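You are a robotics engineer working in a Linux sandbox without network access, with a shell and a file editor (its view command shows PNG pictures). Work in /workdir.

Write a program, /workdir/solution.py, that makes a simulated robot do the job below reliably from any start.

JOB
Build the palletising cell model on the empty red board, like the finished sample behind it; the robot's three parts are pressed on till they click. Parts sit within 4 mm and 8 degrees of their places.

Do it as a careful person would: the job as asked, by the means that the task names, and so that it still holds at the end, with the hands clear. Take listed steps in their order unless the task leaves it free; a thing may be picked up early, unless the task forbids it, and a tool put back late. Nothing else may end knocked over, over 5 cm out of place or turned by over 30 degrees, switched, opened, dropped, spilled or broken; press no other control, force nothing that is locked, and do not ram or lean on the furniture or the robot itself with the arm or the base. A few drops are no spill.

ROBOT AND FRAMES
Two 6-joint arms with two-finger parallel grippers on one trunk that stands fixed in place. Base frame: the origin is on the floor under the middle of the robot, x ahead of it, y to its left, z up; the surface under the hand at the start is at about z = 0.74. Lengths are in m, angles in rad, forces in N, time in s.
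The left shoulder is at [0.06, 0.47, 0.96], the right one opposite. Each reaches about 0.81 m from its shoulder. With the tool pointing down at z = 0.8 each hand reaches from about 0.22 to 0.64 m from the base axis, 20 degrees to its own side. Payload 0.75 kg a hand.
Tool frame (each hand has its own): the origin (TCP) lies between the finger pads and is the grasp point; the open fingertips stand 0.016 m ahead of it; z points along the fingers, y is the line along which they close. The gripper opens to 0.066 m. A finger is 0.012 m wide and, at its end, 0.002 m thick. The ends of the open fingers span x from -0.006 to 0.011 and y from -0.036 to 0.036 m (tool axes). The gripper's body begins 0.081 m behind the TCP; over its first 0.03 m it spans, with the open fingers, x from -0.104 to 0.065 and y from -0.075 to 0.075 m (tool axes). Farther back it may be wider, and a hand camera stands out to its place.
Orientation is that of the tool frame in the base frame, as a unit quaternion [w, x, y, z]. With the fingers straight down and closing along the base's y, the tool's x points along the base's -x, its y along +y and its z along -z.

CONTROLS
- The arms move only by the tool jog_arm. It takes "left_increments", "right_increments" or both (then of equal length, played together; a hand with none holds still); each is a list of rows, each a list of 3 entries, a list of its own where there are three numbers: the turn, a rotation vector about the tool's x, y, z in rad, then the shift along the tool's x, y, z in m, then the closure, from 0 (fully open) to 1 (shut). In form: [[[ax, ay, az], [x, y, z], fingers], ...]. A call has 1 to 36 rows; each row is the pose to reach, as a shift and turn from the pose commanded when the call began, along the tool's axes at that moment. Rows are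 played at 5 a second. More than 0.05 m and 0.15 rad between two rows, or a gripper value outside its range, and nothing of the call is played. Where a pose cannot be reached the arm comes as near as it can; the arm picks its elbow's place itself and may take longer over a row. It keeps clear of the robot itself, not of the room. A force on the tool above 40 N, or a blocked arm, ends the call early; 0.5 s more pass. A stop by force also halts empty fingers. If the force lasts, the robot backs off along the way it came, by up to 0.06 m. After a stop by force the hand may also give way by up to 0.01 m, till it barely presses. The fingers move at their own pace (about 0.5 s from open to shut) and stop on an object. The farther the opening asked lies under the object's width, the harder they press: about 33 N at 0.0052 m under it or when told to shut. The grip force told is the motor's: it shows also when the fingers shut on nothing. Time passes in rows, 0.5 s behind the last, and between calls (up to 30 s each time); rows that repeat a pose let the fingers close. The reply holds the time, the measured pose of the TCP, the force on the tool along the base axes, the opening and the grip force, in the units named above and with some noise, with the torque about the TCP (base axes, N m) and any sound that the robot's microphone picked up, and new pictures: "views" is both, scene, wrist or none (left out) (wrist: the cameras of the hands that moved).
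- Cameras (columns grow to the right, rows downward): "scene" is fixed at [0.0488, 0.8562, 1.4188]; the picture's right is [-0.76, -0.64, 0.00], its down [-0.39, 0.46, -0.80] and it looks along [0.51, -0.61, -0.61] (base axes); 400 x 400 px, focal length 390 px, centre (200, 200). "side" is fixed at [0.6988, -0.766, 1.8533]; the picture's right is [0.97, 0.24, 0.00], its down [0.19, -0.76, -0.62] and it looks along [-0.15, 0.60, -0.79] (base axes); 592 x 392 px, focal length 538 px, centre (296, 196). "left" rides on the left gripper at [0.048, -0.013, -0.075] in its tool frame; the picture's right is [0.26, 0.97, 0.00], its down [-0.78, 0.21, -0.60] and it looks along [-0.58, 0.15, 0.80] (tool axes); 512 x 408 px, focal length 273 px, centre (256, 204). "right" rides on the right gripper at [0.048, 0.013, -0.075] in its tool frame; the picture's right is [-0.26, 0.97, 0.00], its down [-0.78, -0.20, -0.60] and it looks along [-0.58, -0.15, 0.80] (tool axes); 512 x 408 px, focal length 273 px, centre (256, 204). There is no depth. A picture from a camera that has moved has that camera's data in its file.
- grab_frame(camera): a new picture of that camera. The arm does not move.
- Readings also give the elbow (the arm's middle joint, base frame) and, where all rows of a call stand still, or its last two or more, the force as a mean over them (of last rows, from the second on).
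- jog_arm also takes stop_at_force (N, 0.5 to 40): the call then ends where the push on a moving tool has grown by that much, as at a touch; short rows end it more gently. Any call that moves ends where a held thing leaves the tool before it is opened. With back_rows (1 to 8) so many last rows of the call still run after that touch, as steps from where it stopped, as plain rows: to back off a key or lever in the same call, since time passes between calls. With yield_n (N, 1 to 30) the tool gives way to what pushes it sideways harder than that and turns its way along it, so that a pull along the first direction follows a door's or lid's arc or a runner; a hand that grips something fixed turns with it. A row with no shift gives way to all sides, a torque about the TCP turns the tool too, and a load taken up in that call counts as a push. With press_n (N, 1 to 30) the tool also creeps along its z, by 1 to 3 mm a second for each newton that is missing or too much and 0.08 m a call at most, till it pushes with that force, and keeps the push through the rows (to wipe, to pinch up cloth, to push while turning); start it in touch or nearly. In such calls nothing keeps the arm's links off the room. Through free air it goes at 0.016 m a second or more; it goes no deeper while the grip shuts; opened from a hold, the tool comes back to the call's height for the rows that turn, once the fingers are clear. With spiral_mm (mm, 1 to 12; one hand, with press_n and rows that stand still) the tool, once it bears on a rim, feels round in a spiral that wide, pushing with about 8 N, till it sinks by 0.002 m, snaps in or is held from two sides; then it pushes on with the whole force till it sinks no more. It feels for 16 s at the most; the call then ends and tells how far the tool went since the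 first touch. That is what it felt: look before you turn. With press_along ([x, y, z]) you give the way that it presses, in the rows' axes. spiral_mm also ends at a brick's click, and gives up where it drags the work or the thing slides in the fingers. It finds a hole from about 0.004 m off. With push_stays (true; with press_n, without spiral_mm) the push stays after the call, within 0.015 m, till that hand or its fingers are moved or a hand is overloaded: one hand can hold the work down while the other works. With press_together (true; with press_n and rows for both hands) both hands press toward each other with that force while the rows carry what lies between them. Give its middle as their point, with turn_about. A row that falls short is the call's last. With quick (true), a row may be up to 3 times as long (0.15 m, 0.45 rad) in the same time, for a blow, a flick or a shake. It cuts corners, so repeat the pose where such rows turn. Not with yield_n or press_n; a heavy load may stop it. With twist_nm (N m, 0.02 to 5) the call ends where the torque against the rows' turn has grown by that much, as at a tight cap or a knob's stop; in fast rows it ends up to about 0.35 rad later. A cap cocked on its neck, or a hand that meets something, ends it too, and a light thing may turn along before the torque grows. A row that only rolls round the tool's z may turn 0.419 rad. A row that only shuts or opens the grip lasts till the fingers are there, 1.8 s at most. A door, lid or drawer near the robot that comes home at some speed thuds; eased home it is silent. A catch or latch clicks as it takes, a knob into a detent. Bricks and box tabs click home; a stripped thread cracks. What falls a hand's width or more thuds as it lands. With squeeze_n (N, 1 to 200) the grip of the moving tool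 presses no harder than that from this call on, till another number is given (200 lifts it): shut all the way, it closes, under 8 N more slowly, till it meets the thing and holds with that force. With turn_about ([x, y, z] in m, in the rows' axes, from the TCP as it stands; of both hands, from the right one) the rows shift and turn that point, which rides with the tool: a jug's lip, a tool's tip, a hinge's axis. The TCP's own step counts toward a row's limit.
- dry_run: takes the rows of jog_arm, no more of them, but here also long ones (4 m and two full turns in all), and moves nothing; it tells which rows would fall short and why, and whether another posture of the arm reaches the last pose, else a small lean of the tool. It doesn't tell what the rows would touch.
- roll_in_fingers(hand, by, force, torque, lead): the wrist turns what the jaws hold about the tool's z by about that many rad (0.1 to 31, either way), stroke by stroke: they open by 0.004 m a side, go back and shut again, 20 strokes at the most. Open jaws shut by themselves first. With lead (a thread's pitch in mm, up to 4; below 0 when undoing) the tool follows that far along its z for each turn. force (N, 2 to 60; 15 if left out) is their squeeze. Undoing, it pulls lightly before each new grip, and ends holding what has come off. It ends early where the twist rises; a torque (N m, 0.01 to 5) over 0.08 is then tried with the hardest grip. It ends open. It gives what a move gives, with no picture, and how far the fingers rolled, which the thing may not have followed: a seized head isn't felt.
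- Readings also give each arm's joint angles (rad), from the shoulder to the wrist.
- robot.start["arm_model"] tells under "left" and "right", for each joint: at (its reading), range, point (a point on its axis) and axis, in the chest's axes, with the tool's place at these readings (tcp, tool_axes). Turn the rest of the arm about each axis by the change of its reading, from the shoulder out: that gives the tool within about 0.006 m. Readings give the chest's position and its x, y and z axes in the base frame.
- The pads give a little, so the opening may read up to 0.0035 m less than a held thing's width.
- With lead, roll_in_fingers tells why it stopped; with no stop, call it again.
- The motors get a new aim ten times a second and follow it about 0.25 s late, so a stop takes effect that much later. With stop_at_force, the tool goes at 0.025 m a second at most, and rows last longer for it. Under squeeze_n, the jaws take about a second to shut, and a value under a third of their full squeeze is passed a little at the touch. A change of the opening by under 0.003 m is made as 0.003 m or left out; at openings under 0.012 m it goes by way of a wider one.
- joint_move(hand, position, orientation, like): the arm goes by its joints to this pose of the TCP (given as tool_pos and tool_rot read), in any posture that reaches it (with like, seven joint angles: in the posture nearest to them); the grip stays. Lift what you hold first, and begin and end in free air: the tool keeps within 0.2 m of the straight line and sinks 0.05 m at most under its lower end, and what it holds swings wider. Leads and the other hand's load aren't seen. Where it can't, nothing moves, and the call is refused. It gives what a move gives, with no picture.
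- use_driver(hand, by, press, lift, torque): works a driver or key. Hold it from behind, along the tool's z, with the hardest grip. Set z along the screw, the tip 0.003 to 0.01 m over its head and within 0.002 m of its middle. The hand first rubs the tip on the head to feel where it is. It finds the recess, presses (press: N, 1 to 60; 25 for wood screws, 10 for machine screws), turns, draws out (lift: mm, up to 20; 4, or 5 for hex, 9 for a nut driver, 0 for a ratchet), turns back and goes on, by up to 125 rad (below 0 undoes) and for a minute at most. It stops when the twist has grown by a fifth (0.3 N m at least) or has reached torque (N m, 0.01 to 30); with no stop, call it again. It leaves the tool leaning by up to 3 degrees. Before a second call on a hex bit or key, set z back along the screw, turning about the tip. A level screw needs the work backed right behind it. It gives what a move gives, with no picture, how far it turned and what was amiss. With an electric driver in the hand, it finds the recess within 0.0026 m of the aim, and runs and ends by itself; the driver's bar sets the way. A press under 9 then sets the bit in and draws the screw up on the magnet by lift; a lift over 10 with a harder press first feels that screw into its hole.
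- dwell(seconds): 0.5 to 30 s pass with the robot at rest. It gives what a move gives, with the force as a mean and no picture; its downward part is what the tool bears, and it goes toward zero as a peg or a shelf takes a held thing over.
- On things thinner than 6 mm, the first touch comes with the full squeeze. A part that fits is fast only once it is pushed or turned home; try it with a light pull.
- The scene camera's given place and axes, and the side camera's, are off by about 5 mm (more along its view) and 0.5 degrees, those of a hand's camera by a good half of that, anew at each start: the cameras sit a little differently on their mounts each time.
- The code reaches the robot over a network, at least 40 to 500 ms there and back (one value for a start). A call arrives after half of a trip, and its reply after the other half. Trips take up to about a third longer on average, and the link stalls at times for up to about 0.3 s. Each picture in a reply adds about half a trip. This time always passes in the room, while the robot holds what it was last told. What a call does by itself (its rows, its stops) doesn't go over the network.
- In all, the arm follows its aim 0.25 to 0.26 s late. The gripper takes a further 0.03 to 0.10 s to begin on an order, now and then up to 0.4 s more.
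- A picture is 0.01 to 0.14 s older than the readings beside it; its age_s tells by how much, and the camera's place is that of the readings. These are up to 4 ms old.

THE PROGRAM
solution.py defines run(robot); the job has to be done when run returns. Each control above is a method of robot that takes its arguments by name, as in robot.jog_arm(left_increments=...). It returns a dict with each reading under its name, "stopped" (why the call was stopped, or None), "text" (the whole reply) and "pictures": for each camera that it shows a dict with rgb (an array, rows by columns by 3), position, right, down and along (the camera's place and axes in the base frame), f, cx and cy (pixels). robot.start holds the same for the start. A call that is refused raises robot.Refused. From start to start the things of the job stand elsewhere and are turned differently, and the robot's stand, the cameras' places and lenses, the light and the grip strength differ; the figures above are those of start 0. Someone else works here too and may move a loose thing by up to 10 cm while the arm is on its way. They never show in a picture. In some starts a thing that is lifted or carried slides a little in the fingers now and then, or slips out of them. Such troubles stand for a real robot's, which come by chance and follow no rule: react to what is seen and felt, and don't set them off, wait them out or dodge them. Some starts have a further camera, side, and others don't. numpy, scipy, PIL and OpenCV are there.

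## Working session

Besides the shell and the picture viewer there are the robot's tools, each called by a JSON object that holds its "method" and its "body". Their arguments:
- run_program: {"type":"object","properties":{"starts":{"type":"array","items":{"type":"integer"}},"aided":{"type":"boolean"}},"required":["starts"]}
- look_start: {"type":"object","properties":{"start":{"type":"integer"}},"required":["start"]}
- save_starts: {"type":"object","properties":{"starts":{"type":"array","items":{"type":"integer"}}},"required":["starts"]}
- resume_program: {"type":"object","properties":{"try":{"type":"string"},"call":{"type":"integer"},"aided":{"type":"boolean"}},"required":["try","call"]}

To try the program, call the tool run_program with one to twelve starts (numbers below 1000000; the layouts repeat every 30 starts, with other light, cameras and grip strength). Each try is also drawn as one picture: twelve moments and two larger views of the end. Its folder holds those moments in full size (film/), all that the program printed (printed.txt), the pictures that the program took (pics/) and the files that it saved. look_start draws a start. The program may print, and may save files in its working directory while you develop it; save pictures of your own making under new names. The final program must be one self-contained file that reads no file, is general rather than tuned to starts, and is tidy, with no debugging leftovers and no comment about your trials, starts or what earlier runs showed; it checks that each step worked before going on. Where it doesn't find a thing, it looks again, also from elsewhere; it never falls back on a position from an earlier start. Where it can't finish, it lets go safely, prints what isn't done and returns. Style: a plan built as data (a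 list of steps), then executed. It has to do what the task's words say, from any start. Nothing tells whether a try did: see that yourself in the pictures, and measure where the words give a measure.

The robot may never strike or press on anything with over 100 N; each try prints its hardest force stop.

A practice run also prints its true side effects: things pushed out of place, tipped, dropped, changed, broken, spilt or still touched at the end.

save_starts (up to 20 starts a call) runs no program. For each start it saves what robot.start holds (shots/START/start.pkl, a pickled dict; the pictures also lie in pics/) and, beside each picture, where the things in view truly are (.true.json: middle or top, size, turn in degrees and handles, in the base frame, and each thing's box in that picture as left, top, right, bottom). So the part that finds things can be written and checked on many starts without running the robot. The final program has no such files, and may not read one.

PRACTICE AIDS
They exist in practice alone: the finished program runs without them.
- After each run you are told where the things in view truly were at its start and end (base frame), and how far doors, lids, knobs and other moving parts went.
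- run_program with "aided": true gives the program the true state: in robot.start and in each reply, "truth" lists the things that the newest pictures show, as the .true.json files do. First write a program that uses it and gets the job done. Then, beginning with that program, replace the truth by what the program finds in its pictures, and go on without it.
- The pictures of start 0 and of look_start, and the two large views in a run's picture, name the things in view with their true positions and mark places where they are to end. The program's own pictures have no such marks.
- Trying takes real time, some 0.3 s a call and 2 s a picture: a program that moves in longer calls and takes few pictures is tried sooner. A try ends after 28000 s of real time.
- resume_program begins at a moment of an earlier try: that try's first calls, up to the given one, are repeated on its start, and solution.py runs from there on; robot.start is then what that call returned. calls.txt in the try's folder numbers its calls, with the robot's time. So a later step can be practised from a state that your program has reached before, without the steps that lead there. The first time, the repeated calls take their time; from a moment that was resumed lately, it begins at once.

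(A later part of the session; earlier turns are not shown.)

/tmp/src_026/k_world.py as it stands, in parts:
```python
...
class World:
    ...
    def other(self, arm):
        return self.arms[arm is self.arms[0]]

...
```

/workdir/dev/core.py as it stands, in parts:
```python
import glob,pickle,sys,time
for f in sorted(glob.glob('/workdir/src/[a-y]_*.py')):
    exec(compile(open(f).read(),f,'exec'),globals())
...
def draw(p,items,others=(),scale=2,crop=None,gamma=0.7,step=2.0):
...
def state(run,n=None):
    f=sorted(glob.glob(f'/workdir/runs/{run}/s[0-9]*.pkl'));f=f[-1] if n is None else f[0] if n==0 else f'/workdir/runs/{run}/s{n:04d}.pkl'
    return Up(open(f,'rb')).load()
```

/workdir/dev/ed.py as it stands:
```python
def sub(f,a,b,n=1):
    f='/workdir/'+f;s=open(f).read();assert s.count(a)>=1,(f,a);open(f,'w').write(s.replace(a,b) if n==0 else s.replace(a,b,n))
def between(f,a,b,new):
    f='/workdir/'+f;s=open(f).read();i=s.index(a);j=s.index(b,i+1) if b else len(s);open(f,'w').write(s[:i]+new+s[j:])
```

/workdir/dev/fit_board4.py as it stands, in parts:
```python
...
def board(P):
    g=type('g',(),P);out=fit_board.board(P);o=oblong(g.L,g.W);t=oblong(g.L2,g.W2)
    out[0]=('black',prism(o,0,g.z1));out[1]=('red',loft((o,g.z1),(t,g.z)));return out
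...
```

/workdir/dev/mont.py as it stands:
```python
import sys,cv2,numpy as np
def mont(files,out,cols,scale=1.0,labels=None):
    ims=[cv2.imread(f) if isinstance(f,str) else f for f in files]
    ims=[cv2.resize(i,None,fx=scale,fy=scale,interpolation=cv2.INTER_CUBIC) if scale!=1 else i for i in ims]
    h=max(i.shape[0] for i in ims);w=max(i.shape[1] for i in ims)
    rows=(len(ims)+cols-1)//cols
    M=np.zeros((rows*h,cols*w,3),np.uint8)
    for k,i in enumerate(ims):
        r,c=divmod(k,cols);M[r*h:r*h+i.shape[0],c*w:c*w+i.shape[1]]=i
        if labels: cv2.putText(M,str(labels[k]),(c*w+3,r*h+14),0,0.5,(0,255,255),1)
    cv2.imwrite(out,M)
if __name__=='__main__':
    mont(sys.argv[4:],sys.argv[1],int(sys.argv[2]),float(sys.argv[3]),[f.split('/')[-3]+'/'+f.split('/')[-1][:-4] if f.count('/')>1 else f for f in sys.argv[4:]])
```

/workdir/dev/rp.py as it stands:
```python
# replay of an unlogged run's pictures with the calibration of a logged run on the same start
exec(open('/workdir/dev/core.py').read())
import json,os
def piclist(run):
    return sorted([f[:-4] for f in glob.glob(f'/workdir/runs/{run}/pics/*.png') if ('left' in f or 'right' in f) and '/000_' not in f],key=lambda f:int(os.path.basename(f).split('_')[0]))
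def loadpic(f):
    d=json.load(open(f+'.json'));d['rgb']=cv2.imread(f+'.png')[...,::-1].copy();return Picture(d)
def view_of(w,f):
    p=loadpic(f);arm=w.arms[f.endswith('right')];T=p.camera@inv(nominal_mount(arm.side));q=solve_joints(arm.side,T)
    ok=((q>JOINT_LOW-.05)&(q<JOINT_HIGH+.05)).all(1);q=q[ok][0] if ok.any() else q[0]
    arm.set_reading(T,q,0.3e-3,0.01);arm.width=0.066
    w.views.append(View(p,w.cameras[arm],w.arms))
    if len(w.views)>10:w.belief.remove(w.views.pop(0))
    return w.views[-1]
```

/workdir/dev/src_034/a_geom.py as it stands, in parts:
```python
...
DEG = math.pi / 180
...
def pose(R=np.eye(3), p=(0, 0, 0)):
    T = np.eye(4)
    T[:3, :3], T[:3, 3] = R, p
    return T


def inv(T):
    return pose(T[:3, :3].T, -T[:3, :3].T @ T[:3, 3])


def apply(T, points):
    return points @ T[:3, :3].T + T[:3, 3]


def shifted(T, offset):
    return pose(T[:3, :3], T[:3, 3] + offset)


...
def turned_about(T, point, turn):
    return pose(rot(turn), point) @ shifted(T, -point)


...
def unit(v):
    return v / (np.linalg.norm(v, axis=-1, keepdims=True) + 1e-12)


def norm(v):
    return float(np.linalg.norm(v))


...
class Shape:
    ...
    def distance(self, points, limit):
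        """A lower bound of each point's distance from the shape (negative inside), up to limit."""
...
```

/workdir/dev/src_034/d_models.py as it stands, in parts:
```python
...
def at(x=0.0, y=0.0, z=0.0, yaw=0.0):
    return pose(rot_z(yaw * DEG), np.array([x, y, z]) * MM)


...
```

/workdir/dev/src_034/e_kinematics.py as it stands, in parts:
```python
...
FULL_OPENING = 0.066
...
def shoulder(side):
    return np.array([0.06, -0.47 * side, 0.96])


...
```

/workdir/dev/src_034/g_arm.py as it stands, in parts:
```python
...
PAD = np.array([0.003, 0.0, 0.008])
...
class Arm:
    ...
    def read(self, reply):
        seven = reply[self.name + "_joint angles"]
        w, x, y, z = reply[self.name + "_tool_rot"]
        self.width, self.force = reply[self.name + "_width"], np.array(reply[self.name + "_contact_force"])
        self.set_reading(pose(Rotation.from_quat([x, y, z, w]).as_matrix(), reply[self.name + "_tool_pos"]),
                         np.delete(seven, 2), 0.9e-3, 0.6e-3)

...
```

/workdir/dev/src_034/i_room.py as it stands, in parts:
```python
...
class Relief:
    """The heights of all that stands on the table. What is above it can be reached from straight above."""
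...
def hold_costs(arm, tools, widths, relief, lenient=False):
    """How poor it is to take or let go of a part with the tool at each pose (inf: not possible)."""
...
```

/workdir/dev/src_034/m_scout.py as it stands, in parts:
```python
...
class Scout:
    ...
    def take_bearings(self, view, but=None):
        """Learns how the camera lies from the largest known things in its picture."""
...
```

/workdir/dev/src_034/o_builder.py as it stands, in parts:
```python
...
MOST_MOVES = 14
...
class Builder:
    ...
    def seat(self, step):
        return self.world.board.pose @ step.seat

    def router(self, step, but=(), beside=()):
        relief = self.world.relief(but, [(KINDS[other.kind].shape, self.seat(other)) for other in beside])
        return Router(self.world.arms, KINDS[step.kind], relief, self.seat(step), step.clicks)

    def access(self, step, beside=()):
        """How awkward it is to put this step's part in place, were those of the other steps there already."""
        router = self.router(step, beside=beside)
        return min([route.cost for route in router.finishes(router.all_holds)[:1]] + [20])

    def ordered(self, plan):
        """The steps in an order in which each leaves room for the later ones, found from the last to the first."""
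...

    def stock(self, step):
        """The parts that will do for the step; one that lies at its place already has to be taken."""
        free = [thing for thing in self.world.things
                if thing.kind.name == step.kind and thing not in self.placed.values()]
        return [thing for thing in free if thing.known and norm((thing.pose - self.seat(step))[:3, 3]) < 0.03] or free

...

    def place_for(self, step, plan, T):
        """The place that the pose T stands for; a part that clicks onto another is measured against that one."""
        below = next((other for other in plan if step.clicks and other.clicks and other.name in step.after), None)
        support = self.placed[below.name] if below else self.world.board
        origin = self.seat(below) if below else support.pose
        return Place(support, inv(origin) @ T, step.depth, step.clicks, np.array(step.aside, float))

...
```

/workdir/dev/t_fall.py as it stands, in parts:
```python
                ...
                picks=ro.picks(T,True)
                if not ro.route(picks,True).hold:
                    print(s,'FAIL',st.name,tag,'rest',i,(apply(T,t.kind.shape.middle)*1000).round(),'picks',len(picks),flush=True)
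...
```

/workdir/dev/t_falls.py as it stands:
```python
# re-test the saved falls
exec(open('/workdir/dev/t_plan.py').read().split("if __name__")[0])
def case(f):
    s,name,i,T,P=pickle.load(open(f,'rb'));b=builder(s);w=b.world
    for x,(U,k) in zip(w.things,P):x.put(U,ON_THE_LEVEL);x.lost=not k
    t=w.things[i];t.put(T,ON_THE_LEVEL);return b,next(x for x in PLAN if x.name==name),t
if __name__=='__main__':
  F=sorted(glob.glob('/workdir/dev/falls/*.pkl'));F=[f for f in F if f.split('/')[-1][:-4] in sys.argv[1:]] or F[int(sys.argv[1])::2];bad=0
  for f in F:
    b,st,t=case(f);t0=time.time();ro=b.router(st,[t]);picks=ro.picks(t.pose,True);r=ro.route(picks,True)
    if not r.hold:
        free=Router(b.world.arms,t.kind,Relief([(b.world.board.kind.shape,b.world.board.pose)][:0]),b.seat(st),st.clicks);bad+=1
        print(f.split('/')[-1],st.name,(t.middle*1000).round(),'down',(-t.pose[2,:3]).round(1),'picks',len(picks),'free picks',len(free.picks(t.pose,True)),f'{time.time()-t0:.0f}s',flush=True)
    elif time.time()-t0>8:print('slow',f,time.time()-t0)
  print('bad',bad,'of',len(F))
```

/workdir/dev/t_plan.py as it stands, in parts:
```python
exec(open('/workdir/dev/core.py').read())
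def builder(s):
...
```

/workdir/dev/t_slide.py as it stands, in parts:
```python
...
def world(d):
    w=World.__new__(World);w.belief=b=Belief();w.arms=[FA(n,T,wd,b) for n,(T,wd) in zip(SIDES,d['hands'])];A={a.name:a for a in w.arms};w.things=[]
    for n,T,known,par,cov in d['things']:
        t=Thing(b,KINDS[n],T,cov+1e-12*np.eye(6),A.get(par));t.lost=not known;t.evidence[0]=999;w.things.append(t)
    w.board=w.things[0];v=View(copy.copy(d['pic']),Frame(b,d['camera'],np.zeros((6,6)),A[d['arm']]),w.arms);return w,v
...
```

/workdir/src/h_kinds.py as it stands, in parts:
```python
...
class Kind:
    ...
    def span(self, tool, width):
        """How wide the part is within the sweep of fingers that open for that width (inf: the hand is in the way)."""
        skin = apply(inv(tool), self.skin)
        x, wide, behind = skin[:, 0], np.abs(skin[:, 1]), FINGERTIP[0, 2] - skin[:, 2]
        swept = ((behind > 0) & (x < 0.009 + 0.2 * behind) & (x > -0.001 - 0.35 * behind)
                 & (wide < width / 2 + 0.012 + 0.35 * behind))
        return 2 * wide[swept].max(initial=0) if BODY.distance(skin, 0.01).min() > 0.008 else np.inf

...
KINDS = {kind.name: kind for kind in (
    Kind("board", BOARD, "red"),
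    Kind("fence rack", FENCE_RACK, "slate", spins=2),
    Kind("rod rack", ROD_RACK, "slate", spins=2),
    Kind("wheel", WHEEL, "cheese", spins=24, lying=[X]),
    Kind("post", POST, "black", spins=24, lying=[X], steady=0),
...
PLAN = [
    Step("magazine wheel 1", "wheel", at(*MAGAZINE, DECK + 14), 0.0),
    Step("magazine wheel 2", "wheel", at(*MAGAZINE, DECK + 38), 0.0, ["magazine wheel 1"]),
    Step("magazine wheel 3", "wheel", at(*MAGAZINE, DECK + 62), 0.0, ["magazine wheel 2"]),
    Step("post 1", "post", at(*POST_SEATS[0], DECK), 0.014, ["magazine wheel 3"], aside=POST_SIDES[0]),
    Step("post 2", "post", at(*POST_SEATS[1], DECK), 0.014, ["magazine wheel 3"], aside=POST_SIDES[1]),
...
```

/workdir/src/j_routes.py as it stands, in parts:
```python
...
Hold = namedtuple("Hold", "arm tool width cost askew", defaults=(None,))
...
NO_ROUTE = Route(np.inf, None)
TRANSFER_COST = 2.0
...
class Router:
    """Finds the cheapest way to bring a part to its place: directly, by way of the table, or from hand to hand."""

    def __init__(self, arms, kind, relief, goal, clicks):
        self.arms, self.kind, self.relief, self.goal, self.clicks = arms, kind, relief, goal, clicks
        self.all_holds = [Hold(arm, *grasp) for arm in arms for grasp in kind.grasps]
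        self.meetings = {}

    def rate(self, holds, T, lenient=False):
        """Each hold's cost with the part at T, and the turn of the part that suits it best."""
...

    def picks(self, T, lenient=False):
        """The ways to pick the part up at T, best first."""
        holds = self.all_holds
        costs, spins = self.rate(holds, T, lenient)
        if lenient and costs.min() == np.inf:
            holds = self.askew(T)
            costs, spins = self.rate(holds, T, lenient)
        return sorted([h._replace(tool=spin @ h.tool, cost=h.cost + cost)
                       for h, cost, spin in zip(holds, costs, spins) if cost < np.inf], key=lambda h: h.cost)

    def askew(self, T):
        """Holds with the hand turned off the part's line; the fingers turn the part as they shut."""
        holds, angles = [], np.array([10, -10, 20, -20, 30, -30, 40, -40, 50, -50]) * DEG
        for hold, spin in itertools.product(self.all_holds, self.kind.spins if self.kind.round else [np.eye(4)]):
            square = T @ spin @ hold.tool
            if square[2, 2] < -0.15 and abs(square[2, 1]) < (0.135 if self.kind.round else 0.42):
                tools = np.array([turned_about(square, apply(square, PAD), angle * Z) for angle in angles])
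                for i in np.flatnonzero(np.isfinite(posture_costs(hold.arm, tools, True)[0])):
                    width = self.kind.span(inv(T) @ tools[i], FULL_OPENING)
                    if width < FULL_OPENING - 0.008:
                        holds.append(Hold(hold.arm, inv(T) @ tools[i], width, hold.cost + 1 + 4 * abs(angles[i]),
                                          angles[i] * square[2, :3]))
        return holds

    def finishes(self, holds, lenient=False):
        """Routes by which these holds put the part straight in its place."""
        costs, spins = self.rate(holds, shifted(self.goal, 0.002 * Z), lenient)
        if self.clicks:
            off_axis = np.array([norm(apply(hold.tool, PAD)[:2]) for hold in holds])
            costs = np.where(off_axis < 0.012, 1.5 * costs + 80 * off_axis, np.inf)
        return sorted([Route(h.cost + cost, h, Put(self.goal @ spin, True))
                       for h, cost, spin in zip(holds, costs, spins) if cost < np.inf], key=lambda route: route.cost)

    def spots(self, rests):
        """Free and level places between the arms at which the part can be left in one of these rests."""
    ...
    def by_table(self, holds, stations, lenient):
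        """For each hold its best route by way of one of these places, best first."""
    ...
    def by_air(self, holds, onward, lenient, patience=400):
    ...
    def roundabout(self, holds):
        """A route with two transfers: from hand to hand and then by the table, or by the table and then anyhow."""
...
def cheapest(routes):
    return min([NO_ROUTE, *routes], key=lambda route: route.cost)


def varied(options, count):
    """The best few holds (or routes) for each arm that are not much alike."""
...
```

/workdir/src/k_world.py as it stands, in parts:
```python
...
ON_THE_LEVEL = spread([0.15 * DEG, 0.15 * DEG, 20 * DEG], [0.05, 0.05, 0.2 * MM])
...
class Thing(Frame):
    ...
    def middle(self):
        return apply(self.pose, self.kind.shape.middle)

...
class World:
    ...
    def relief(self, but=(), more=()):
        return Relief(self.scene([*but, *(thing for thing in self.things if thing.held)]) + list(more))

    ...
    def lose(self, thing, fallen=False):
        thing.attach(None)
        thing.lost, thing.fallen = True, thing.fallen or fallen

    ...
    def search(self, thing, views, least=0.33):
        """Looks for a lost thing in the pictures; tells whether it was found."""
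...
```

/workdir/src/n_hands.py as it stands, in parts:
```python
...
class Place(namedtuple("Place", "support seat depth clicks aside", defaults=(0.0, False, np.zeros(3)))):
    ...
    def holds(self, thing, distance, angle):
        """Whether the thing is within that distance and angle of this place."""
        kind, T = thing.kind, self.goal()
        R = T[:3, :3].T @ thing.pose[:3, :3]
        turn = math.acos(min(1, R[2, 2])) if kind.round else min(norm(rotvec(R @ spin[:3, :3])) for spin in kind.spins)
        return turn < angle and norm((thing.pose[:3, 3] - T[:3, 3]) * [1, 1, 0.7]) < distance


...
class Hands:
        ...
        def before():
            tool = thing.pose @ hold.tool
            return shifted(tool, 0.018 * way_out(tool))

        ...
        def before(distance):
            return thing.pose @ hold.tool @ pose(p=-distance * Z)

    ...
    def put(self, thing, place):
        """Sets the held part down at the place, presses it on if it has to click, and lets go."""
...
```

```bash
cd /workdir && python - <<'EOF'
exec(open('/workdir/dev/ed.py').read())
between('src/j_routes.py','    def roundabout(self, holds):','def cheapest(','''    def direct(self, holds, lenient=False):
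        """The best route with one transfer at most that begins with one of these holds."""
        best = cheapest(self.finishes(holds, lenient))
        if not holds or best.cost < holds[0].cost + TRANSFER_COST + 0.5:
            return best
        return cheapest([best, *self.by_table(varied(holds, 16), self.stations, lenient),
                         self.by_air(holds, self.onward, lenient)])

    def set_down_first(self, holds, rests, lenient, best=NO_ROUTE):
        """The best route that first leaves the part on the table in one of these rests."""
        firsts = [cheapest(self.by_table(holds[::len(holds) // 60 + 1], [(0, T)], True)) for T in self.spots(rests)]
        for first in sorted(firsts, key=lambda route: route.cost)[:24]:
            if first.cost + TRANSFER_COST + 2 < best.cost:
                later = self.direct(self.picks(first.then.pose, lenient), lenient)
                best = cheapest([best, first._replace(cost=first.cost + later.cost)])
        return best

    def roundabouts(self, holds):
        """Routes with more transfers, the likelier ones first."""
        air_then_table = self.by_air(holds, self.by_table(self.all_holds, self.stations, False), True)
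        yield self.set_down_first(holds, self.kind.steady, False, air_then_table)
        later = self.onward
        for rests in (self.kind.steady, self.kind.lying):
            routes = [self.by_air([hold], later, True, 60) for hold in self.all_holds[::len(self.all_holds) // 90 + 1]]
            later = [route for route in routes if route.hold]
            yield self.by_air(holds, later, True)
            yield self.set_down_first(holds, rests, True)

    def route(self, holds, lenient=False):
        """The best route that begins with one of these holds."""
        best = self.direct(holds, lenient)
        if best.hold or not (lenient and holds and self.onward):
            return best
        return next((route for route in self.roundabouts(holds) if route.hold), NO_ROUTE)


''')
EOF
export OMP_NUM_THREADS=1 OPENBLAS_NUM_THREADS=1
(timeout 560 python dev/t_falls.py 0 > /tmp/f1.txt 2>&1 &) ; timeout 560 python dev/t_falls.py 1 > /tmp/f2.txt 2>&1; sleep 15; cat /tmp/f1.txt /tmp/f2.txt
```

```text
153_32.pkl beacon [563.  58. 763.] down [ 1.  -0.2 -0. ] picks 0 free picks 57 0s
153_39.pkl fence 1 [621.  52. 770.] down [-0.  1. -0.] picks 0 free picks 4 0s
156_36.pkl beacon [ 619. -114.  747.] down [ 1.  -0.2 -0. ] picks 0 free picks 17 0s
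156_49.pkl cabinet [654. -88. 765.] down [ 1. -0. -0.] picks 0 free picks 62 1s
162_51.pkl forearm [444. -27. 774.] down [-0.  1.  0.] picks 0 free picks 27 0s
163_35.pkl cabinet [641.  38. 765.] down [-1. -0. -0.] picks 0 free picks 18 0s
bad 6 of 31
150_38.pkl fence 2 [679. -16. 798.] down [-0. -0. -1.] picks 0 free picks 2 0s
152_35.pkl beacon [519. 102. 763.] down [ 1.  -0.2 -0. ] picks 0 free picks 85 0s
153_30.pkl base [511.  79. 777.] down [-1.  -0.   0.2] picks 0 free picks 16 0s
153_48.pkl fence 2 [601. -28. 770.] down [-0.  1. -0.] picks 0 free picks 16 0s
155_51.pkl forearm [527.   9. 782.] down [-0.  1.  0.] picks 0 free picks 8 0s
156_50.pkl cabinet [658.  67. 756.] down [-0.  1. -0.] picks 0 free picks 0 0s
157_34.pkl cabinet [635. 187. 756.] down [-0. -1. -0.] picks 0 free picks 0 0s
157_47.pkl upper arm [ 526. -250.  757.] down [-0.  -1.   0.1] picks 0 free picks 56 0s
161_18.pkl post 2 [633. 147. 745.] down [ 1.  -0.2 -0. ] picks 0 free picks 6 0s
163_11.pkl post 2 [593. 180. 745.] down [ 1.  -0.2 -0. ] picks 0 free picks 35 0s
163_34.pkl cabinet [702. 252. 756.] down [-0. -1. -0.] picks 0 free picks 0 0s
163_50.pkl forearm [490.  -2. 773.] down [-0.  1.  0.] picks 0 free picks 20 0s
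bad 12 of 31
```

```bash
cd /workdir && cat > dev/v_falls.py <<'EOF'
exec(open('/workdir/dev/t_falls.py').read().split("if __name__=='__main__':\n  F")[0])
def top(b,t,r=0.16):
    R=b.world.relief([t]).layers[0];im=cv2.applyColorMap(np.uint8(np.clip(R/6,0,255)),cv2.COLORMAP_TURBO);im[R==0]=(60,60,60)
    for p in t.kind.shape.pieces:cv2.fillConvexPoly(im,cv2.convexHull(np.int32((apply(t.pose,p)[:,:2]-Relief.CORNER)[:,::-1]/Relief.CELL)),(255,255,255))
    c=((t.middle[:2]-Relief.CORNER)/Relief.CELL).astype(int);n=int(r/Relief.CELL)
    for s in (-1,1):cv2.line(im,tuple(c[::-1].tolist()),tuple((((shoulder(s)[:2]-Relief.CORNER)/Relief.CELL)[::-1]).astype(int).tolist()),(255,255,255),1)
    return cv2.resize(im[c[0]-n:c[0]+n,c[1]-n:c[1]+n][::-1,::-1].copy(),(300,300))
if __name__=='__main__':
  I=[]
  for n in sys.argv[1:]:
    b,st,t=case(f'/workdir/dev/falls/{n}.pkl');I.append(top(b,t))
  mont(I,'/workdir/view/a.png',6,labels=sys.argv[1:])
EOF
python dev/v_falls.py $(cat /tmp/f1.txt /tmp/f2.txt | grep pkl | cut -d. -f1)
```

```text
(no output)
```

View /workdir/view/a.png

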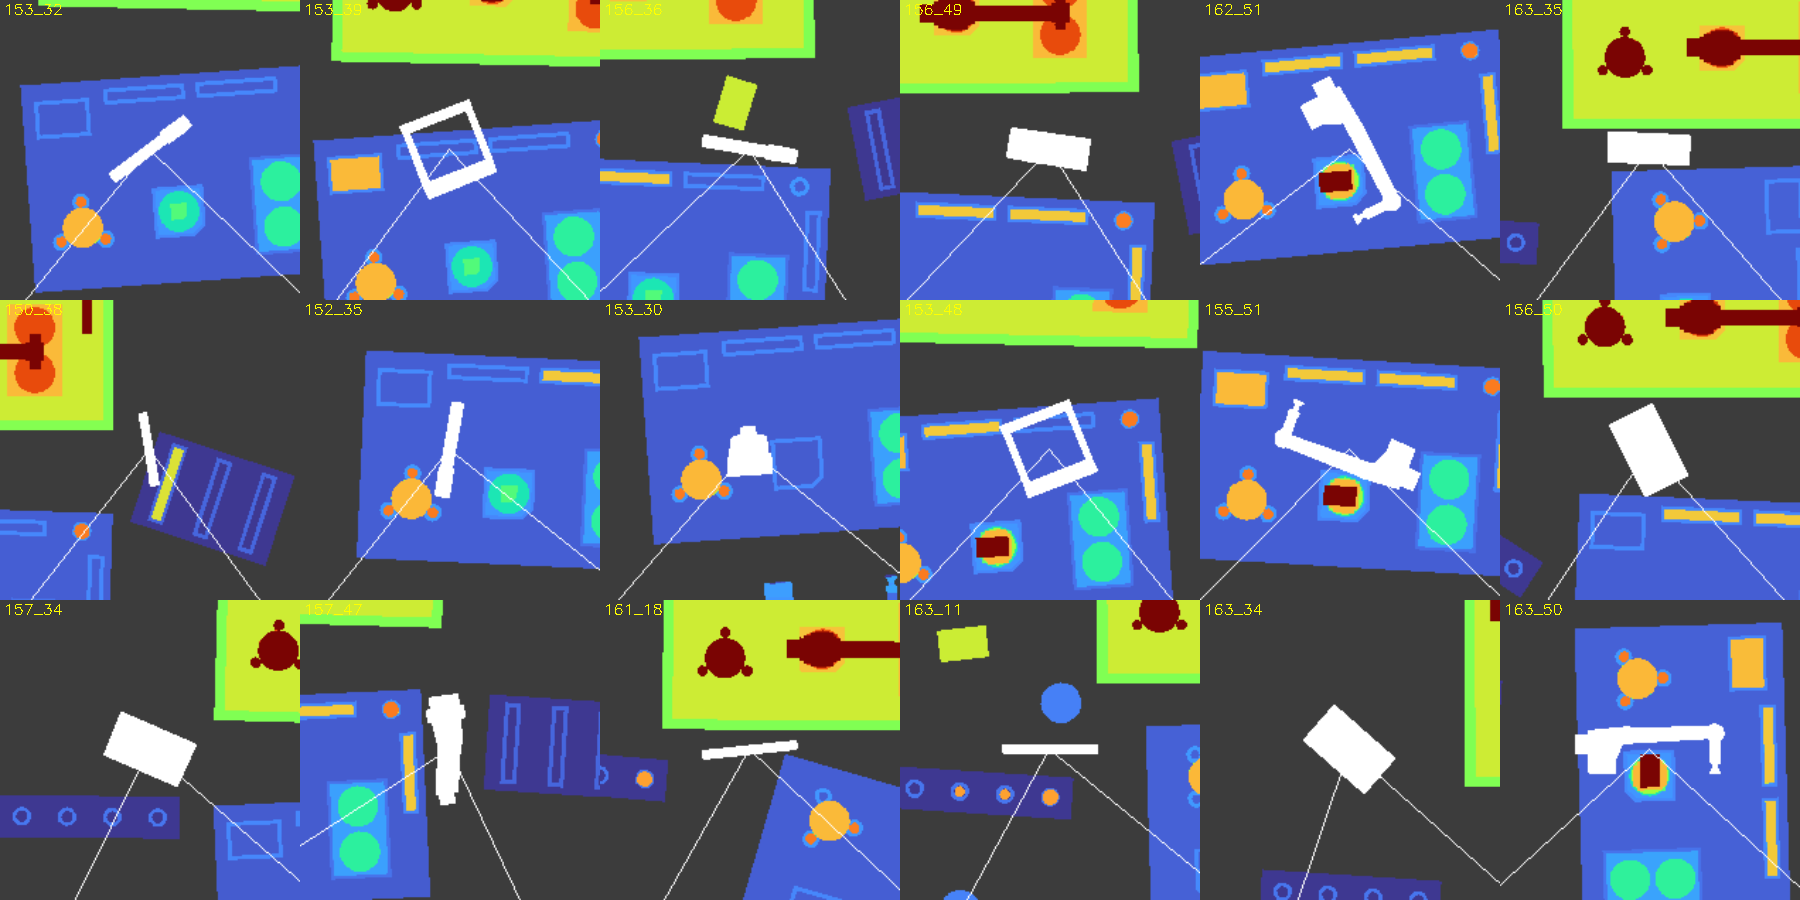

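```bash
cd /workdir && python - <<'EOF'
exec(open('/workdir/dev/ed.py').read())
between('src/j_routes.py','    def askew(self, T):','    def finishes(','''    def askew(self, T):
        """Holds with the hand turned or leaning off the part's line; the fingers turn the part as they shut."""
        holds, leans = [], [0] if self.kind.round else [0, 11, -11, 22, -22]
        angles = np.array([a for a in itertools.product(range(-50, 51, 10), leans) if any(a)]) * DEG
        for hold, spin in itertools.product(self.all_holds, self.kind.spins if self.kind.round else [np.eye(4)]):
            square = T @ spin @ hold.tool
            if square[2, 2] < -0.15 and abs(square[2, 1]) < (0.135 if self.kind.round else 0.42):
                turns, pad = angles @ [Z, unit(np.cross(square[:3, 1], Z))], apply(square, PAD)
                tools = np.array([turned_about(square, pad, turn) for turn in turns])
                widths = np.minimum(hold.width * (1 + np.abs(angles).sum(1) / 2), FULL_OPENING)
                for i in np.flatnonzero(np.isfinite(hold_costs(hold.arm, tools, widths, self.relief, True))):
                    width = self.kind.span(inv(T) @ tools[i], FULL_OPENING)
                    if width < FULL_OPENING - 0.006:
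                        holds.append(Hold(hold.arm, inv(T) @ tools[i], width, hold.cost + 1 + np.abs(angles[i]) @ [4, 6],
                                          turns[i] @ tools[i, :3, :3]))
        return holds

''')
EOF
cat > /tmp/a.py <<'EOF'
exec(open('/workdir/dev/t_plan.py').read().split("if __name__")[0])
b=builder(166);w=b.world;t=next(t for t in w.things if t.kind.name=='cabinet');k=t.kind
T=at(yaw=-156+180)@k.rests[4];T=shifted(T,np.array([.621,.072,.779])-apply(T,k.shape.middle));print(T);t.put(T,ON_THE_LEVEL)
st=next(s for s in PLAN if s.name=='cabinet');ro=b.router(st,[t]);t0=time.time();P=ro.picks(T,True);print(len(P),time.time()-t0)
for h in P[:8]:print(h.arm.name,h.cost,h.width,h.askew/DEG,(T@h.tool)[:3,2],apply(h.tool,PAD)*1000)
r=ro.route(P,True);print(r.cost,r.then,time.time()-t0)
EOF
python /tmp/a.py
export OMP_NUM_THREADS=1 OPENBLAS_NUM_THREADS=1
(timeout 560 python dev/t_falls.py 0 > /tmp/f1.txt 2>&1 &) ; timeout 560 python dev/t_falls.py 1 > /tmp/f2.txt 2>&1; sleep 15; cat /tmp/f1.txt /tmp/f2.txt
```

```text
[[ 0.91 -0.    0.41  0.6 ]
 [ 0.41  0.   -0.91  0.11]
 [ 0.    1.    0.    0.78]
 [ 0.    0.    0.    1.  ]]
9 0.015185832977294922
150_47.pkl pallet wheel 2 [673. 342. 761.] down [ 1.  -0.1 -0.1] picks 0 free picks 92 1s
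153_32.pkl beacon [563.  58. 763.] down [ 1.  -0.2 -0. ] picks 0 free picks 57 0s
153_39.pkl fence 1 [621.  52. 770.] down [-0.  1. -0.] picks 0 free picks 4 0s
156_36.pkl beacon [ 619. -114.  747.] down [ 1.  -0.2 -0. ] picks 0 free picks 17 0s
156_49.pkl cabinet [654. -88. 765.] down [ 1. -0. -0.] picks 0 free picks 298 2s
163_35.pkl cabinet [641.  38. 765.] down [-1. -0. -0.] picks 0 free picks 85 2s
bad 6 of 31
152_35.pkl beacon [519. 102. 763.] down [ 1.  -0.2 -0. ] picks 0 free picks 85 0s
153_30.pkl base [511.  79. 777.] down [-1.  -0.   0.2] picks 0 free picks 16 1s
153_48.pkl fence 2 [601. -28. 770.] down [-0.  1. -0.] picks 0 free picks 16 0s
155_51.pkl forearm [527.   9. 782.] down [-0.  1.  0.] picks 0 free picks 8 0s
156_50.pkl cabinet [658.  67. 756.] down [-0.  1. -0.] picks 0 free picks 0 1s
161_18.pkl post 2 [633. 147. 745.] down [ 1.  -0.2 -0. ] picks 0 free picks 6 1s
163_11.pkl post 2 [593. 180. 745.] down [ 1.  -0.2 -0. ] picks 0 free picks 35 1s
163_34.pkl cabinet [702. 252. 756.] down [-0. -1. -0.] picks 0 free picks 0 1s
163_50.pkl forearm [490.  -2. 773.] down [-0.  1.  0.] picks 0 free picks 20 0s
bad 9 of 31Traceback (most recent call last):
  File "/tmp/a.py", line 5, in <module>
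    for h in P[:8]:print(h.arm.name,h.cost,h.width,h.askew/DEG,(T@h.tool)[:3,2],apply(h.tool,PAD)*1000)
                                                   ~~~~~~~^~~~
TypeError: unsupported operand type(s) for /: 'NoneType' and 'float'
```

```bash
cd /workdir && cat > /tmp/a.py <<'EOF'
exec(open('/workdir/dev/rp.py').read())
b=state('035_start166',0);w=b.world;t=next(t for t in w.things if t.kind.name=='cabinet');k=t.kind
w.lose(t,True);V=[]
for f in ('080_right','081_left','090_left','093_left'):
    v=view_of(w,'/workdir/runs/034_start166/pics/'+f);b.scout.take_bearings(v);V.append(v)
    if f>'089' and t.lost:print(f,w.search(t,[v]),t.middle*1000,t.pose[:3,:3])
mont([draw(v.picture,[(k.shape,t.pose),(w.board.kind.shape,w.board.pose)],scale=1) for v in V],'/workdir/view/a.png',2)
st=next(s for s in PLAN if s.name=='cabinet');ro=b.router(st,[t]);t0=time.time();P=ro.picks(t.pose,True);print(len(P),time.time()-t0)
for h in P[:8]:print(h.arm.name,h.cost,h.width,h.askew,(t.pose@h.tool)[:3,2],apply(h.tool,PAD)*1000)
r=ro.route(P,True);print(r.cost,type(r.then),time.time()-t0)
EOF
python /tmp/a.py
```

```text
090_left True [602.    67.15 784.03] [[-0.99  0.01 -0.15]
 [-0.15 -0.07  0.99]
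 [ 0.    1.    0.07]]
13 0.013946533203125
left 0.9068273443126318 0.05 None [ 0.09 -0.58 -0.81] [ 0.  0. 72.]
left 1.1256440026071 0.05 None [ 0.11 -0.71 -0.69] [ 0.  0. 72.]
left 1.3555773658762755 0.05 None [ 0.07 -0.44 -0.9 ] [ 0.  0. 72.]
left 1.496126536803564 0.05 None [ 0.09 -0.58 -0.81] [ 0.  0. 45.]
left 1.5277597401968548 0.05 None [ 0.09 -0.58 -0.81] [ 0.  0. 72.]
left 1.5698297185003274 0.05 None [ 0.11 -0.71 -0.69] [ 0.  0. 45.]
left 1.8062414420030082 0.05 None [ 0.13 -0.82 -0.56] [ 0.  0. 72.]
left 1.8459384719575969 0.05 None [ 0.11 -0.71 -0.69] [ 0.  0. 72.]
9.867801097610482 <class '__main__.Put'> 2.32773756980896
```

View /workdir/view/a.png

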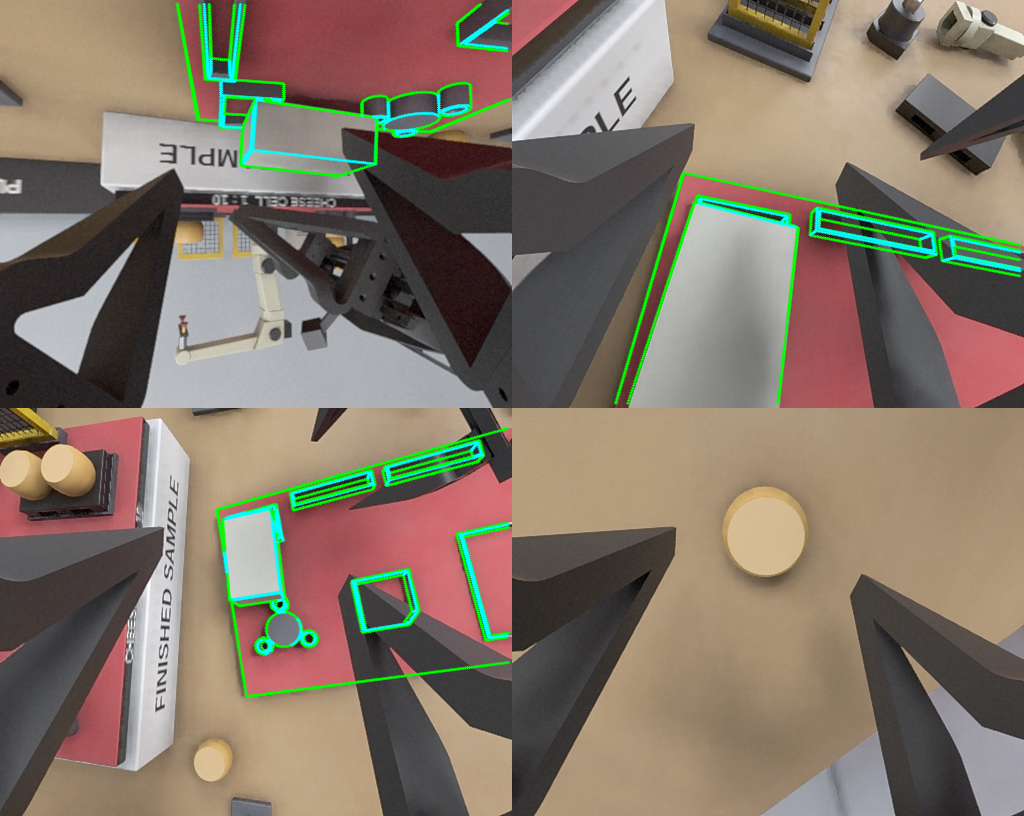

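```bash
cd /workdir && python - <<'EOF'
exec(open('/workdir/dev/ed.py').read())
# ---- step choice
between('src/o_builder.py','    def router(self, step','    def access(','''    def loose(self):
        """The parts that are not in place yet, as far as it is known where they are."""
        return [thing for thing in self.world.things
                if thing.known and thing.kind.pinches and thing not in self.placed.values()]

    def relief(self, but, beside):
        return self.world.relief(but, [(KINDS[step.kind].shape, self.seat(step)) for step in beside])

    def router(self, step, but=(), beside=()):
        return Router(self.world.arms, KINDS[step.kind], self.relief(but, beside), self.seat(step), step.clicks)

''')
between('src/o_builder.py','    def stock(self, step):','    def place_for(','''    def hindrance(self, things, steps):
        """How much more awkward it would be to pick each of these things up, were those steps done before."""
        reliefs = [self.relief(self.loose(), beside) for beside in ((), steps)]
        costs = [[min([hold.cost for hold in Router(self.world.arms, thing.kind, relief).picks(thing.pose)[:1]] + [20])
                  for thing in things] for relief in reliefs]
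        return np.subtract(costs[1], costs[0])

    def stock(self, step):
        """The parts that will do for the step. One that lies in its place has to be taken away first."""
        room = apply(self.seat(step), KINDS[step.kind].skin)
        there = [thing for thing in self.loose()
                 if thing.kind.shape.distance(apply(inv(thing.pose), room), 0.01).min() < 0.002]
        return [thing for thing in there or self.loose() if thing.kind.name == step.kind]

    def best_pick(self, step, plan, lenient):
        """The part that is best taken for the step, and its route; one that may be shut in later is preferred."""
        options, stock = [(np.inf, None, NO_ROUTE)], self.stock(step)
        to_do = [other for other in plan if other.name not in self.placed]
        for thing, urgency in zip(stock, self.hindrance(stock, to_do) if len(stock) > 1 else [0]):
            route = self.router(step, [thing]).fetch(thing.pose, lenient)
            options.append((route.cost - urgency, thing, route))
        return min(options, key=lambda option: option[0])[1:]

    def shuts_out(self, step, thing, earlier):
        """Whether doing the step with this part would hinder one of the earlier steps, or picking up another part."""
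        near = [other for other in self.loose()
                if other is not thing and norm(other.middle - self.seat(step)[:3, 3]) < 0.3]
        return ((self.hindrance(near, [step]) > 3).any()
                or any(self.access(other, [step]) > self.access(other) + 3 for other in earlier))

    def next_pick(self, plan):
        """The step to go on with, its part and route: one that is begun, else the first that shuts nothing out."""
        ready = [step for step in plan if step.name not in self.placed and self.moves[step.name] < MOST_MOVES
                 and all(name in self.placed for name in step.after)]
        begun = [step for step in ready if any(thing.fallen for thing in self.stock(step))]
        for steps, lenient, careful in ((begun, False, False), (begun, True, False), (ready, False, True),
                                        (ready, True, True), (ready, True, False)):
            for i, step in enumerate(steps):
                thing, route = self.best_pick(step, plan, lenient)
                if route.hold and not (careful and self.shuts_out(step, thing, ready[:i])):
                    return step, thing, route
        return None

''')
sub('src/j_routes.py','def __init__(self, arms, kind, relief, goal, clicks):','def __init__(self, arms, kind, relief, goal=None, clicks=False):')
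between('src/j_routes.py','    def picks(self, T','    def askew(','''    def picks(self, T, lenient=False, holds=None):
        """The ways to pick the part up at T, best first."""
        holds = self.all_holds if holds is None else holds
        return sorted([h._replace(tool=spin @ h.tool, cost=h.cost + cost)
                       for h, cost, spin in zip(holds, *self.rate(holds, T, lenient)) if cost < np.inf],
                      key=lambda h: h.cost)

''')
sub('src/j_routes.py','''        return next((route for route in self.roundabouts(holds) if route.hold), NO_ROUTE)
''','''        return next((route for route in self.roundabouts(holds) if route.hold), NO_ROUTE)

    def fetch(self, T, lenient):
        """The best route for the part that lies at T."""
        route = self.route(self.picks(T, lenient), lenient)
        return self.route(self.picks(T, True, self.askew(T)), True) if lenient and not route.hold else route
''')
sub('dev/t_falls.py','r=ro.route(picks,True)','r=ro.fetch(t.pose,True)')
sub('dev/t_fall.py','if not ro.route(picks,True).hold','if not ro.fetch(T,True).hold')
EOF
export OMP_NUM_THREADS=1 OPENBLAS_NUM_THREADS=1
(timeout 560 python dev/t_plan.py 150 151 152 153 154 155 156 157 158 159 160 161 162 163 164 > /tmp/f1.txt 2>&1 &) ; timeout 560 python dev/t_plan.py 165 166 167 168 169 170 141 172 173 174 85 86 147 88 149 > /tmp/f2.txt 2>&1; sleep 25; cat /tmp/f1.txt /tmp/f2.txt
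```

```text
150 mawh1 mawh2 mawh3 po3 po1 po2 pa pawh1 ba:T2.3 be ca fe1:P4.1 fe2:P9.7 fe3:4.5 upar:P3.5 pawh2:7.7 fo:P4.3 5+15s
151 mawh1 mawh2 mawh3 po3 po1 po2 pa pawh1 pawh2 ba be:P5.7 ca fe1:P4.2 fe2 fe3 upar:P3.8 fo:P4.5 3+15s
152 mawh1 mawh2 mawh3 po3 po1 po2 pa pawh1 pawh2 ba fe2 be:P5.2 fe1:P5.7 ca fe3 upar:P3.6 fo:T2.6 3+16s
153 mawh1 mawh2 mawh3 po1 po3 po2 pa pawh1:T2.5 pawh2 ba be:P5.3 ca fe1:P5.5 fe3 upar:P4.3 fe2:5.0 fo:P4.0 3+17s
154 mawh1 mawh2 mawh3 po2 po3 po1 pa pawh1 pawh2 ba fe3:P8.1 be ca fe1:P4.3 fe2:P4.7 upar:P3.5 fo:P4.7 4+13s
155 mawh1 fe1:P8.7 mawh2 mawh3 po3 po1 po2 pa pawh1 pawh2:T6.3 ba:T3.6 be:P5.0 ca:T4.4 fe2 fe3 upar:P3.8 fo:P4.1 3+16s
156 mawh1 mawh2 mawh3 po3 po1 po2 pa pawh1 pawh2 ba fe1:4.1 be:P5.2 fe2 fe3 upar:P4.1 fo:P5.0 ca:T7.8 4+17s
157 mawh1 mawh2 mawh3 po1 po3 po2 pa pawh1:T2.2 pawh2:T2.3 ba be:P5.5 ca:T3.1 fe1:3.9 fe2 fe3 upar:P5.5 fo:P4.4 4+19s
158 mawh1 mawh2 mawh3 po3 po1 po2 pa pawh1 pawh2 ba be ca fe1:P5.1 fe2 fe3 upar:P4.3 fo:P5.5 4+15s
159 mawh1 mawh2 mawh3 po3 po2 po1 pa pawh1 pawh2 ba:T2.0 be ca fe1:P4.1 fe2:P4.4 fe3 upar:P3.4 fo:P4.6 4+18s
160 mawh1 mawh2 mawh3 po3 po1 po2 pa pawh1 pawh2 ba be fe2:P4.3 ca fe1:P4.1 fe3 upar:P3.5 fo:P4.8 3+16s
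161 mawh1 mawh2 mawh3 po1 po3 po2 pa pawh1 pawh2 ba be ca:T2.7 fe1 fe2 fe3 upar:P3.4 fo:P5.3 3+14s
162 mawh1 mawh2 mawh3 po3 po1 po2 pa pawh1 pawh2 ba be:P5.5 ca fe1:3.9 fe2 fe3 upar:P3.9 fo:P4.7 4+15s
163 mawh1 mawh2 mawh3 po2 po1 po3 pa pawh1 pawh2:4.8 ba be ca:T3.6 fe1 fe2 fe3 upar:P4.5 fo:P8.2 3+18s
164 mawh1 mawh2 mawh3 po1 po3 po2 pa pawh1 fe1:P8.0 fe2:P8.9 ba:T2.9 be:P5.2 pawh2 ca fe3 upar:P3.7 fo:P4.5 3+16s
165 mawh1 mawh2 mawh3 po3 po1 po2 pa pawh1 pawh2 ba be:3.2 ca fe1:P4.2 fe2 fe3 upar:P3.4 fo:P4.6 5+16s
166 ca:3.4 mawh1 mawh2 mawh3 po2 po3 po1 pa pawh1 pawh2 ba:T2.4 be fe1 fe2 fe3 upar:P3.5 fo:P5.5 3+12s
167 mawh1 mawh2 mawh3 po3 po1 po2 pa pawh1 pawh2 ba be ca fe1:P4.3 fe2 fe3 upar:P3.8 fo:P4.6 4+14s
168 mawh1 mawh2 mawh3 po3 po1 po2 pa pawh1 pawh2 ba:T2.0 be ca fe1:P4.1 fe2:P4.8 fe3 upar:P3.4 fo:P4.2 3+12s
169 mawh1 mawh2 mawh3 po1 po3 po2 pa pawh1 pawh2 ba:T2.0 be fe2:P4.4 ca fe1:P4.1 fe3 upar:P3.5 fo:P4.5 3+15s
170 mawh1:T2.0 mawh2:T2.0 mawh3:T2.0 po3:P5.2 po2:P5.1 po1:3.9 pa:T3.9 pawh1 pawh2 ba be ca:T2.4 fe1 fe2 fe3:P4.7 upar:P12.2 fo:P7.7 3+18s
141 mawh1 mawh2 mawh3 po3 po1 po2 pa pawh1 pawh2 ba:T4.0 be ca:T2.9 fe1:P4.1 fe2 fe3 upar:P3.4 fo:P4.5 4+19s
172 mawh1 mawh2 mawh3 po2 po3 po1 pa:T2.6 pawh1 pawh2 ba:T2.4 be ca fe1 fe2 fe3:P4.4 upar:P3.6 fo:P7.0 3+13s
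173 mawh1 mawh2 mawh3 po3 po1 po2 pa pawh1 pawh2 ba:T2.6 be:P5.2 ca fe1:P4.5 fe2:P9.8 fe3 upar:P3.7 fo:P4.4 3+15s
174 mawh1 mawh2 mawh3 po3 po1 po2 pa:P4.9 pawh1 pawh2 ba be ca fe1 fe2:P5.6 fe3:P5.9 upar:P4.3 fo:P5.8 4+13s
85 mawh1 mawh2 mawh3 po3 po1 po2 pa pawh1 pawh2 ba be:P4.9 ca:T4.0 fe1:P4.9 fe2 fe3 upar:P4.0 !!forearm(picks [] fin 16) 4+17s
86 mawh1 mawh2 mawh3 po3 po1 po2 pa pawh1 pawh2 ba be ca:T3.2 fe1:P4.8 fe2 fe3 upar:P3.5 !!forearm(picks [] fin 19) 4+17s
147 mawh1 mawh2 mawh3 po1 po2 po3 pa pawh1 pawh2 ba:T2.4 be ca fe1 fe2 fe3 upar:P3.5 fo:P4.4 3+16s
88 mawh1 mawh2 mawh3 po3 po1 po2 pa pawh1 pawh2 ba be ca fe1:P4.6 fe2 fe3 upar:P6.6 fo:P4.6 4+19s
149 mawh1 mawh2 mawh3 po3 po1 po2 pa pawh1 pawh2 be:5.1 ca fe1:P7.9 fe2:P8.2 fe3 ba:T3.9 upar:P4.0 fo:P4.3 3+17s
```

```bash
cd /workdir && sed 's#/workdir/src/#/workdir/dev/src_034/#' dev/core.py > /tmp/core_old.py && sed 's#/workdir/dev/core.py#/tmp/core_old.py#' dev/t_plan.py > /tmp/t_plan_old.py; export OMP_NUM_THREADS=1 OPENBLAS_NUM_THREADS=1
(python /tmp/t_plan_old.py 150 153 156 163 > /tmp/f1.txt 2>&1 &) ; python /tmp/t_plan_old.py 164 170 155 173 > /tmp/f2.txt 2>&1; sleep 6; cat /tmp/f1.txt /tmp/f2.txt
cat > /tmp/a.py <<'EOF'
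exec(open('/workdir/dev/t_plan.py').read().split("if __name__")[0])
for s in (150,156,164,153):
    b=builder(s);print(s,[x.name for x in b.ordered(PLAN)])
    for t in b.loose():
        if t.kind.name in('wheel','cabinet'):
            ro=Router(b.world.arms,t.kind,b.world.relief([t]));print('  ',t.kind.name,(t.middle*1000).round(),[round(h.cost,1) for h in ro.picks(t.pose)[:1]],[round(h.cost,1) for h in ro.picks(t.pose,True)[:1]],b.hindrance([t],PLAN))
EOF
python /tmp/a.py
```

```text
150 mawh1 mawh2 mawh3 po3 po1 po2 pa pawh1 ba:T2.3 be ca fe1:P4.1 fe2:P9.7 fe3:4.5 upar:P3.5 pawh2:7.7 fo:P4.3 5+6s
153 mawh1 mawh2 mawh3 po1 po3 po2 pa pawh1:T2.5 pawh2 ba be:P5.3 ca fe1:P5.5 fe3 upar:P4.3 fe2:5.0 fo:P4.0 3+6s
156 mawh1 mawh2 mawh3 po3 po1 po2 pa pawh1 pawh2 ba fe1:4.1 be:P5.2 fe2 fe3 upar:P4.1 fo:P5.0 ca:T7.8 3+7s
163 mawh1 mawh2 mawh3 po2 po1 po3 pa pawh1 pawh2:4.8 ba be ca:T3.6 fe1 fe2 fe3 upar:P4.5 fo:P8.2 3+5s
164 mawh1 mawh2 mawh3 po1 po3 po2 pa pawh1 fe1:P8.0 fe2:P8.9 ba:T2.9 be:P5.2 pawh2 ca fe3 upar:P3.7 fo:P4.5 4+6s
170 mawh1:T2.0 mawh2:T2.0 mawh3:T2.0 po3:P5.2 po2:P5.1 po1:3.9 pa:T3.9 pawh1 pawh2 ba be ca:T2.4 fe1 fe2 fe3:P4.7 upar:P12.2 fo:P7.7 3+11s
155 mawh1 fe1:P8.7 mawh2 mawh3 po3 po1 po2 pa pawh1 pawh2:T6.3 ba:T3.6 be:P5.0 ca:T4.4 fe2 fe3 upar:P3.8 fo:P4.1 4+6s
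173 mawh1 mawh2 mawh3 po3 po1 po2 pa pawh1 pawh2 ba:T2.6 be:P5.2 ca fe1:P4.5 fe2:P9.8 fe3 upar:P3.7 fo:P4.4 3+5s
150 ['magazine wheel 1', 'magazine wheel 2', 'magazine wheel 3', 'post 3', 'post 1', 'post 2', 'pallet', 'pallet wheel 1', 'pallet wheel 2', 'base', 'beacon', 'cabinet', 'fence 1', 'fence 2', 'fence 3', 'upper arm', 'forearm']
   wheel [667. 280. 752.] [np.float64(0.5)] [np.float64(0.5)] [19.51]
   wheel [451. 461. 752.] [np.float64(0.0)] [np.float64(0.0)] [0.]
   wheel [778. 573. 752.] [] [] [0]
   wheel [366. 525. 752.] [np.float64(0.0)] [np.float64(0.0)] [0.]
   wheel [497. 624. 752.] [np.float64(0.0)] [np.float64(0.0)] [0.]
   cabinet [338. 212. 783.] [np.float64(0.0)] [np.float64(0.0)] [0.]
156 ['magazine wheel 1', 'magazine wheel 2', 'magazine wheel 3', 'post 3', 'post 1', 'post 2', 'pallet', 'pallet wheel 1', 'pallet wheel 2', 'base', 'fence 1', 'beacon', 'cabinet', 'fence 2', 'fence 3', 'upper arm', 'forearm']
   wheel [358. 234. 752.] [np.float64(0.0)] [np.float64(0.0)] [0.]
   wheel [699. 322. 752.] [] [np.float64(2.4)] [0.]
   wheel [561. 406. 752.] [np.float64(0.0)] [np.float64(0.0)] [0.]
   wheel [421. 379. 752.] [np.float64(0.0)] [np.float64(0.0)] [0.]
   wheel [639. 400. 752.] [np.float64(0.2)] [np.float64(0.2)] [0.]
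   cabinet [ 666. -100.  783.] [] [] [0]
164 ['magazine wheel 1', 'magazine wheel 2', 'magazine wheel 3', 'post 1', 'post 3', 'post 2', 'pallet', 'pallet wheel 1', 'pallet wheel 2', 'fence 1', 'fence 2', 'base', 'beacon', 'cabinet', 'fence 3', 'upper arm', 'forearm']
   wheel [714. 290. 752.] [] [] [0.3]
   wheel [377. 238. 752.] [np.float64(0.0)] [np.float64(0.0)] [0.]
   wheel [627. 571. 752.] [np.float64(0.1)] [np.float64(0.1)] [0.]
   wheel [497. 532. 752.] [np.float64(0.0)] [np.float64(0.0)] [0.]
   wheel [383. 431. 752.] [np.float64(0.0)] [np.float64(0.0)] [0.]
   cabinet [402. 310. 783.] [np.float64(0.0)] [np.float64(0.0)] [0.]
153 ['magazine wheel 1', 'magazine wheel 2', 'magazine wheel 3', 'post 1', 'post 3', 'post 2', 'pallet', 'pallet wheel 1', 'pallet wheel 2', 'base', 'beacon', 'cabinet', 'fence 1', 'fence 2', 'fence 3', 'upper arm', 'forearm']
   wheel [342. 288. 752.] [np.float64(0.0)] [np.float64(0.0)] [0.]
   wheel [350. 140. 752.] [np.float64(0.0)] [np.float64(0.0)] [0.]
   wheel [530. 357. 752.] [np.float64(0.2)] [np.float64(0.2)] [0.]
   wheel [529. 446. 752.] [np.float64(0.0)] [np.float64(0.0)] [0.]
   wheel [352. 452. 752.] [np.float64(0.0)] [np.float64(0.0)] [0.]
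   cabinet [692. 280. 783.] [np.float64(0.7)] [np.float64(0.7)] [0.]
```

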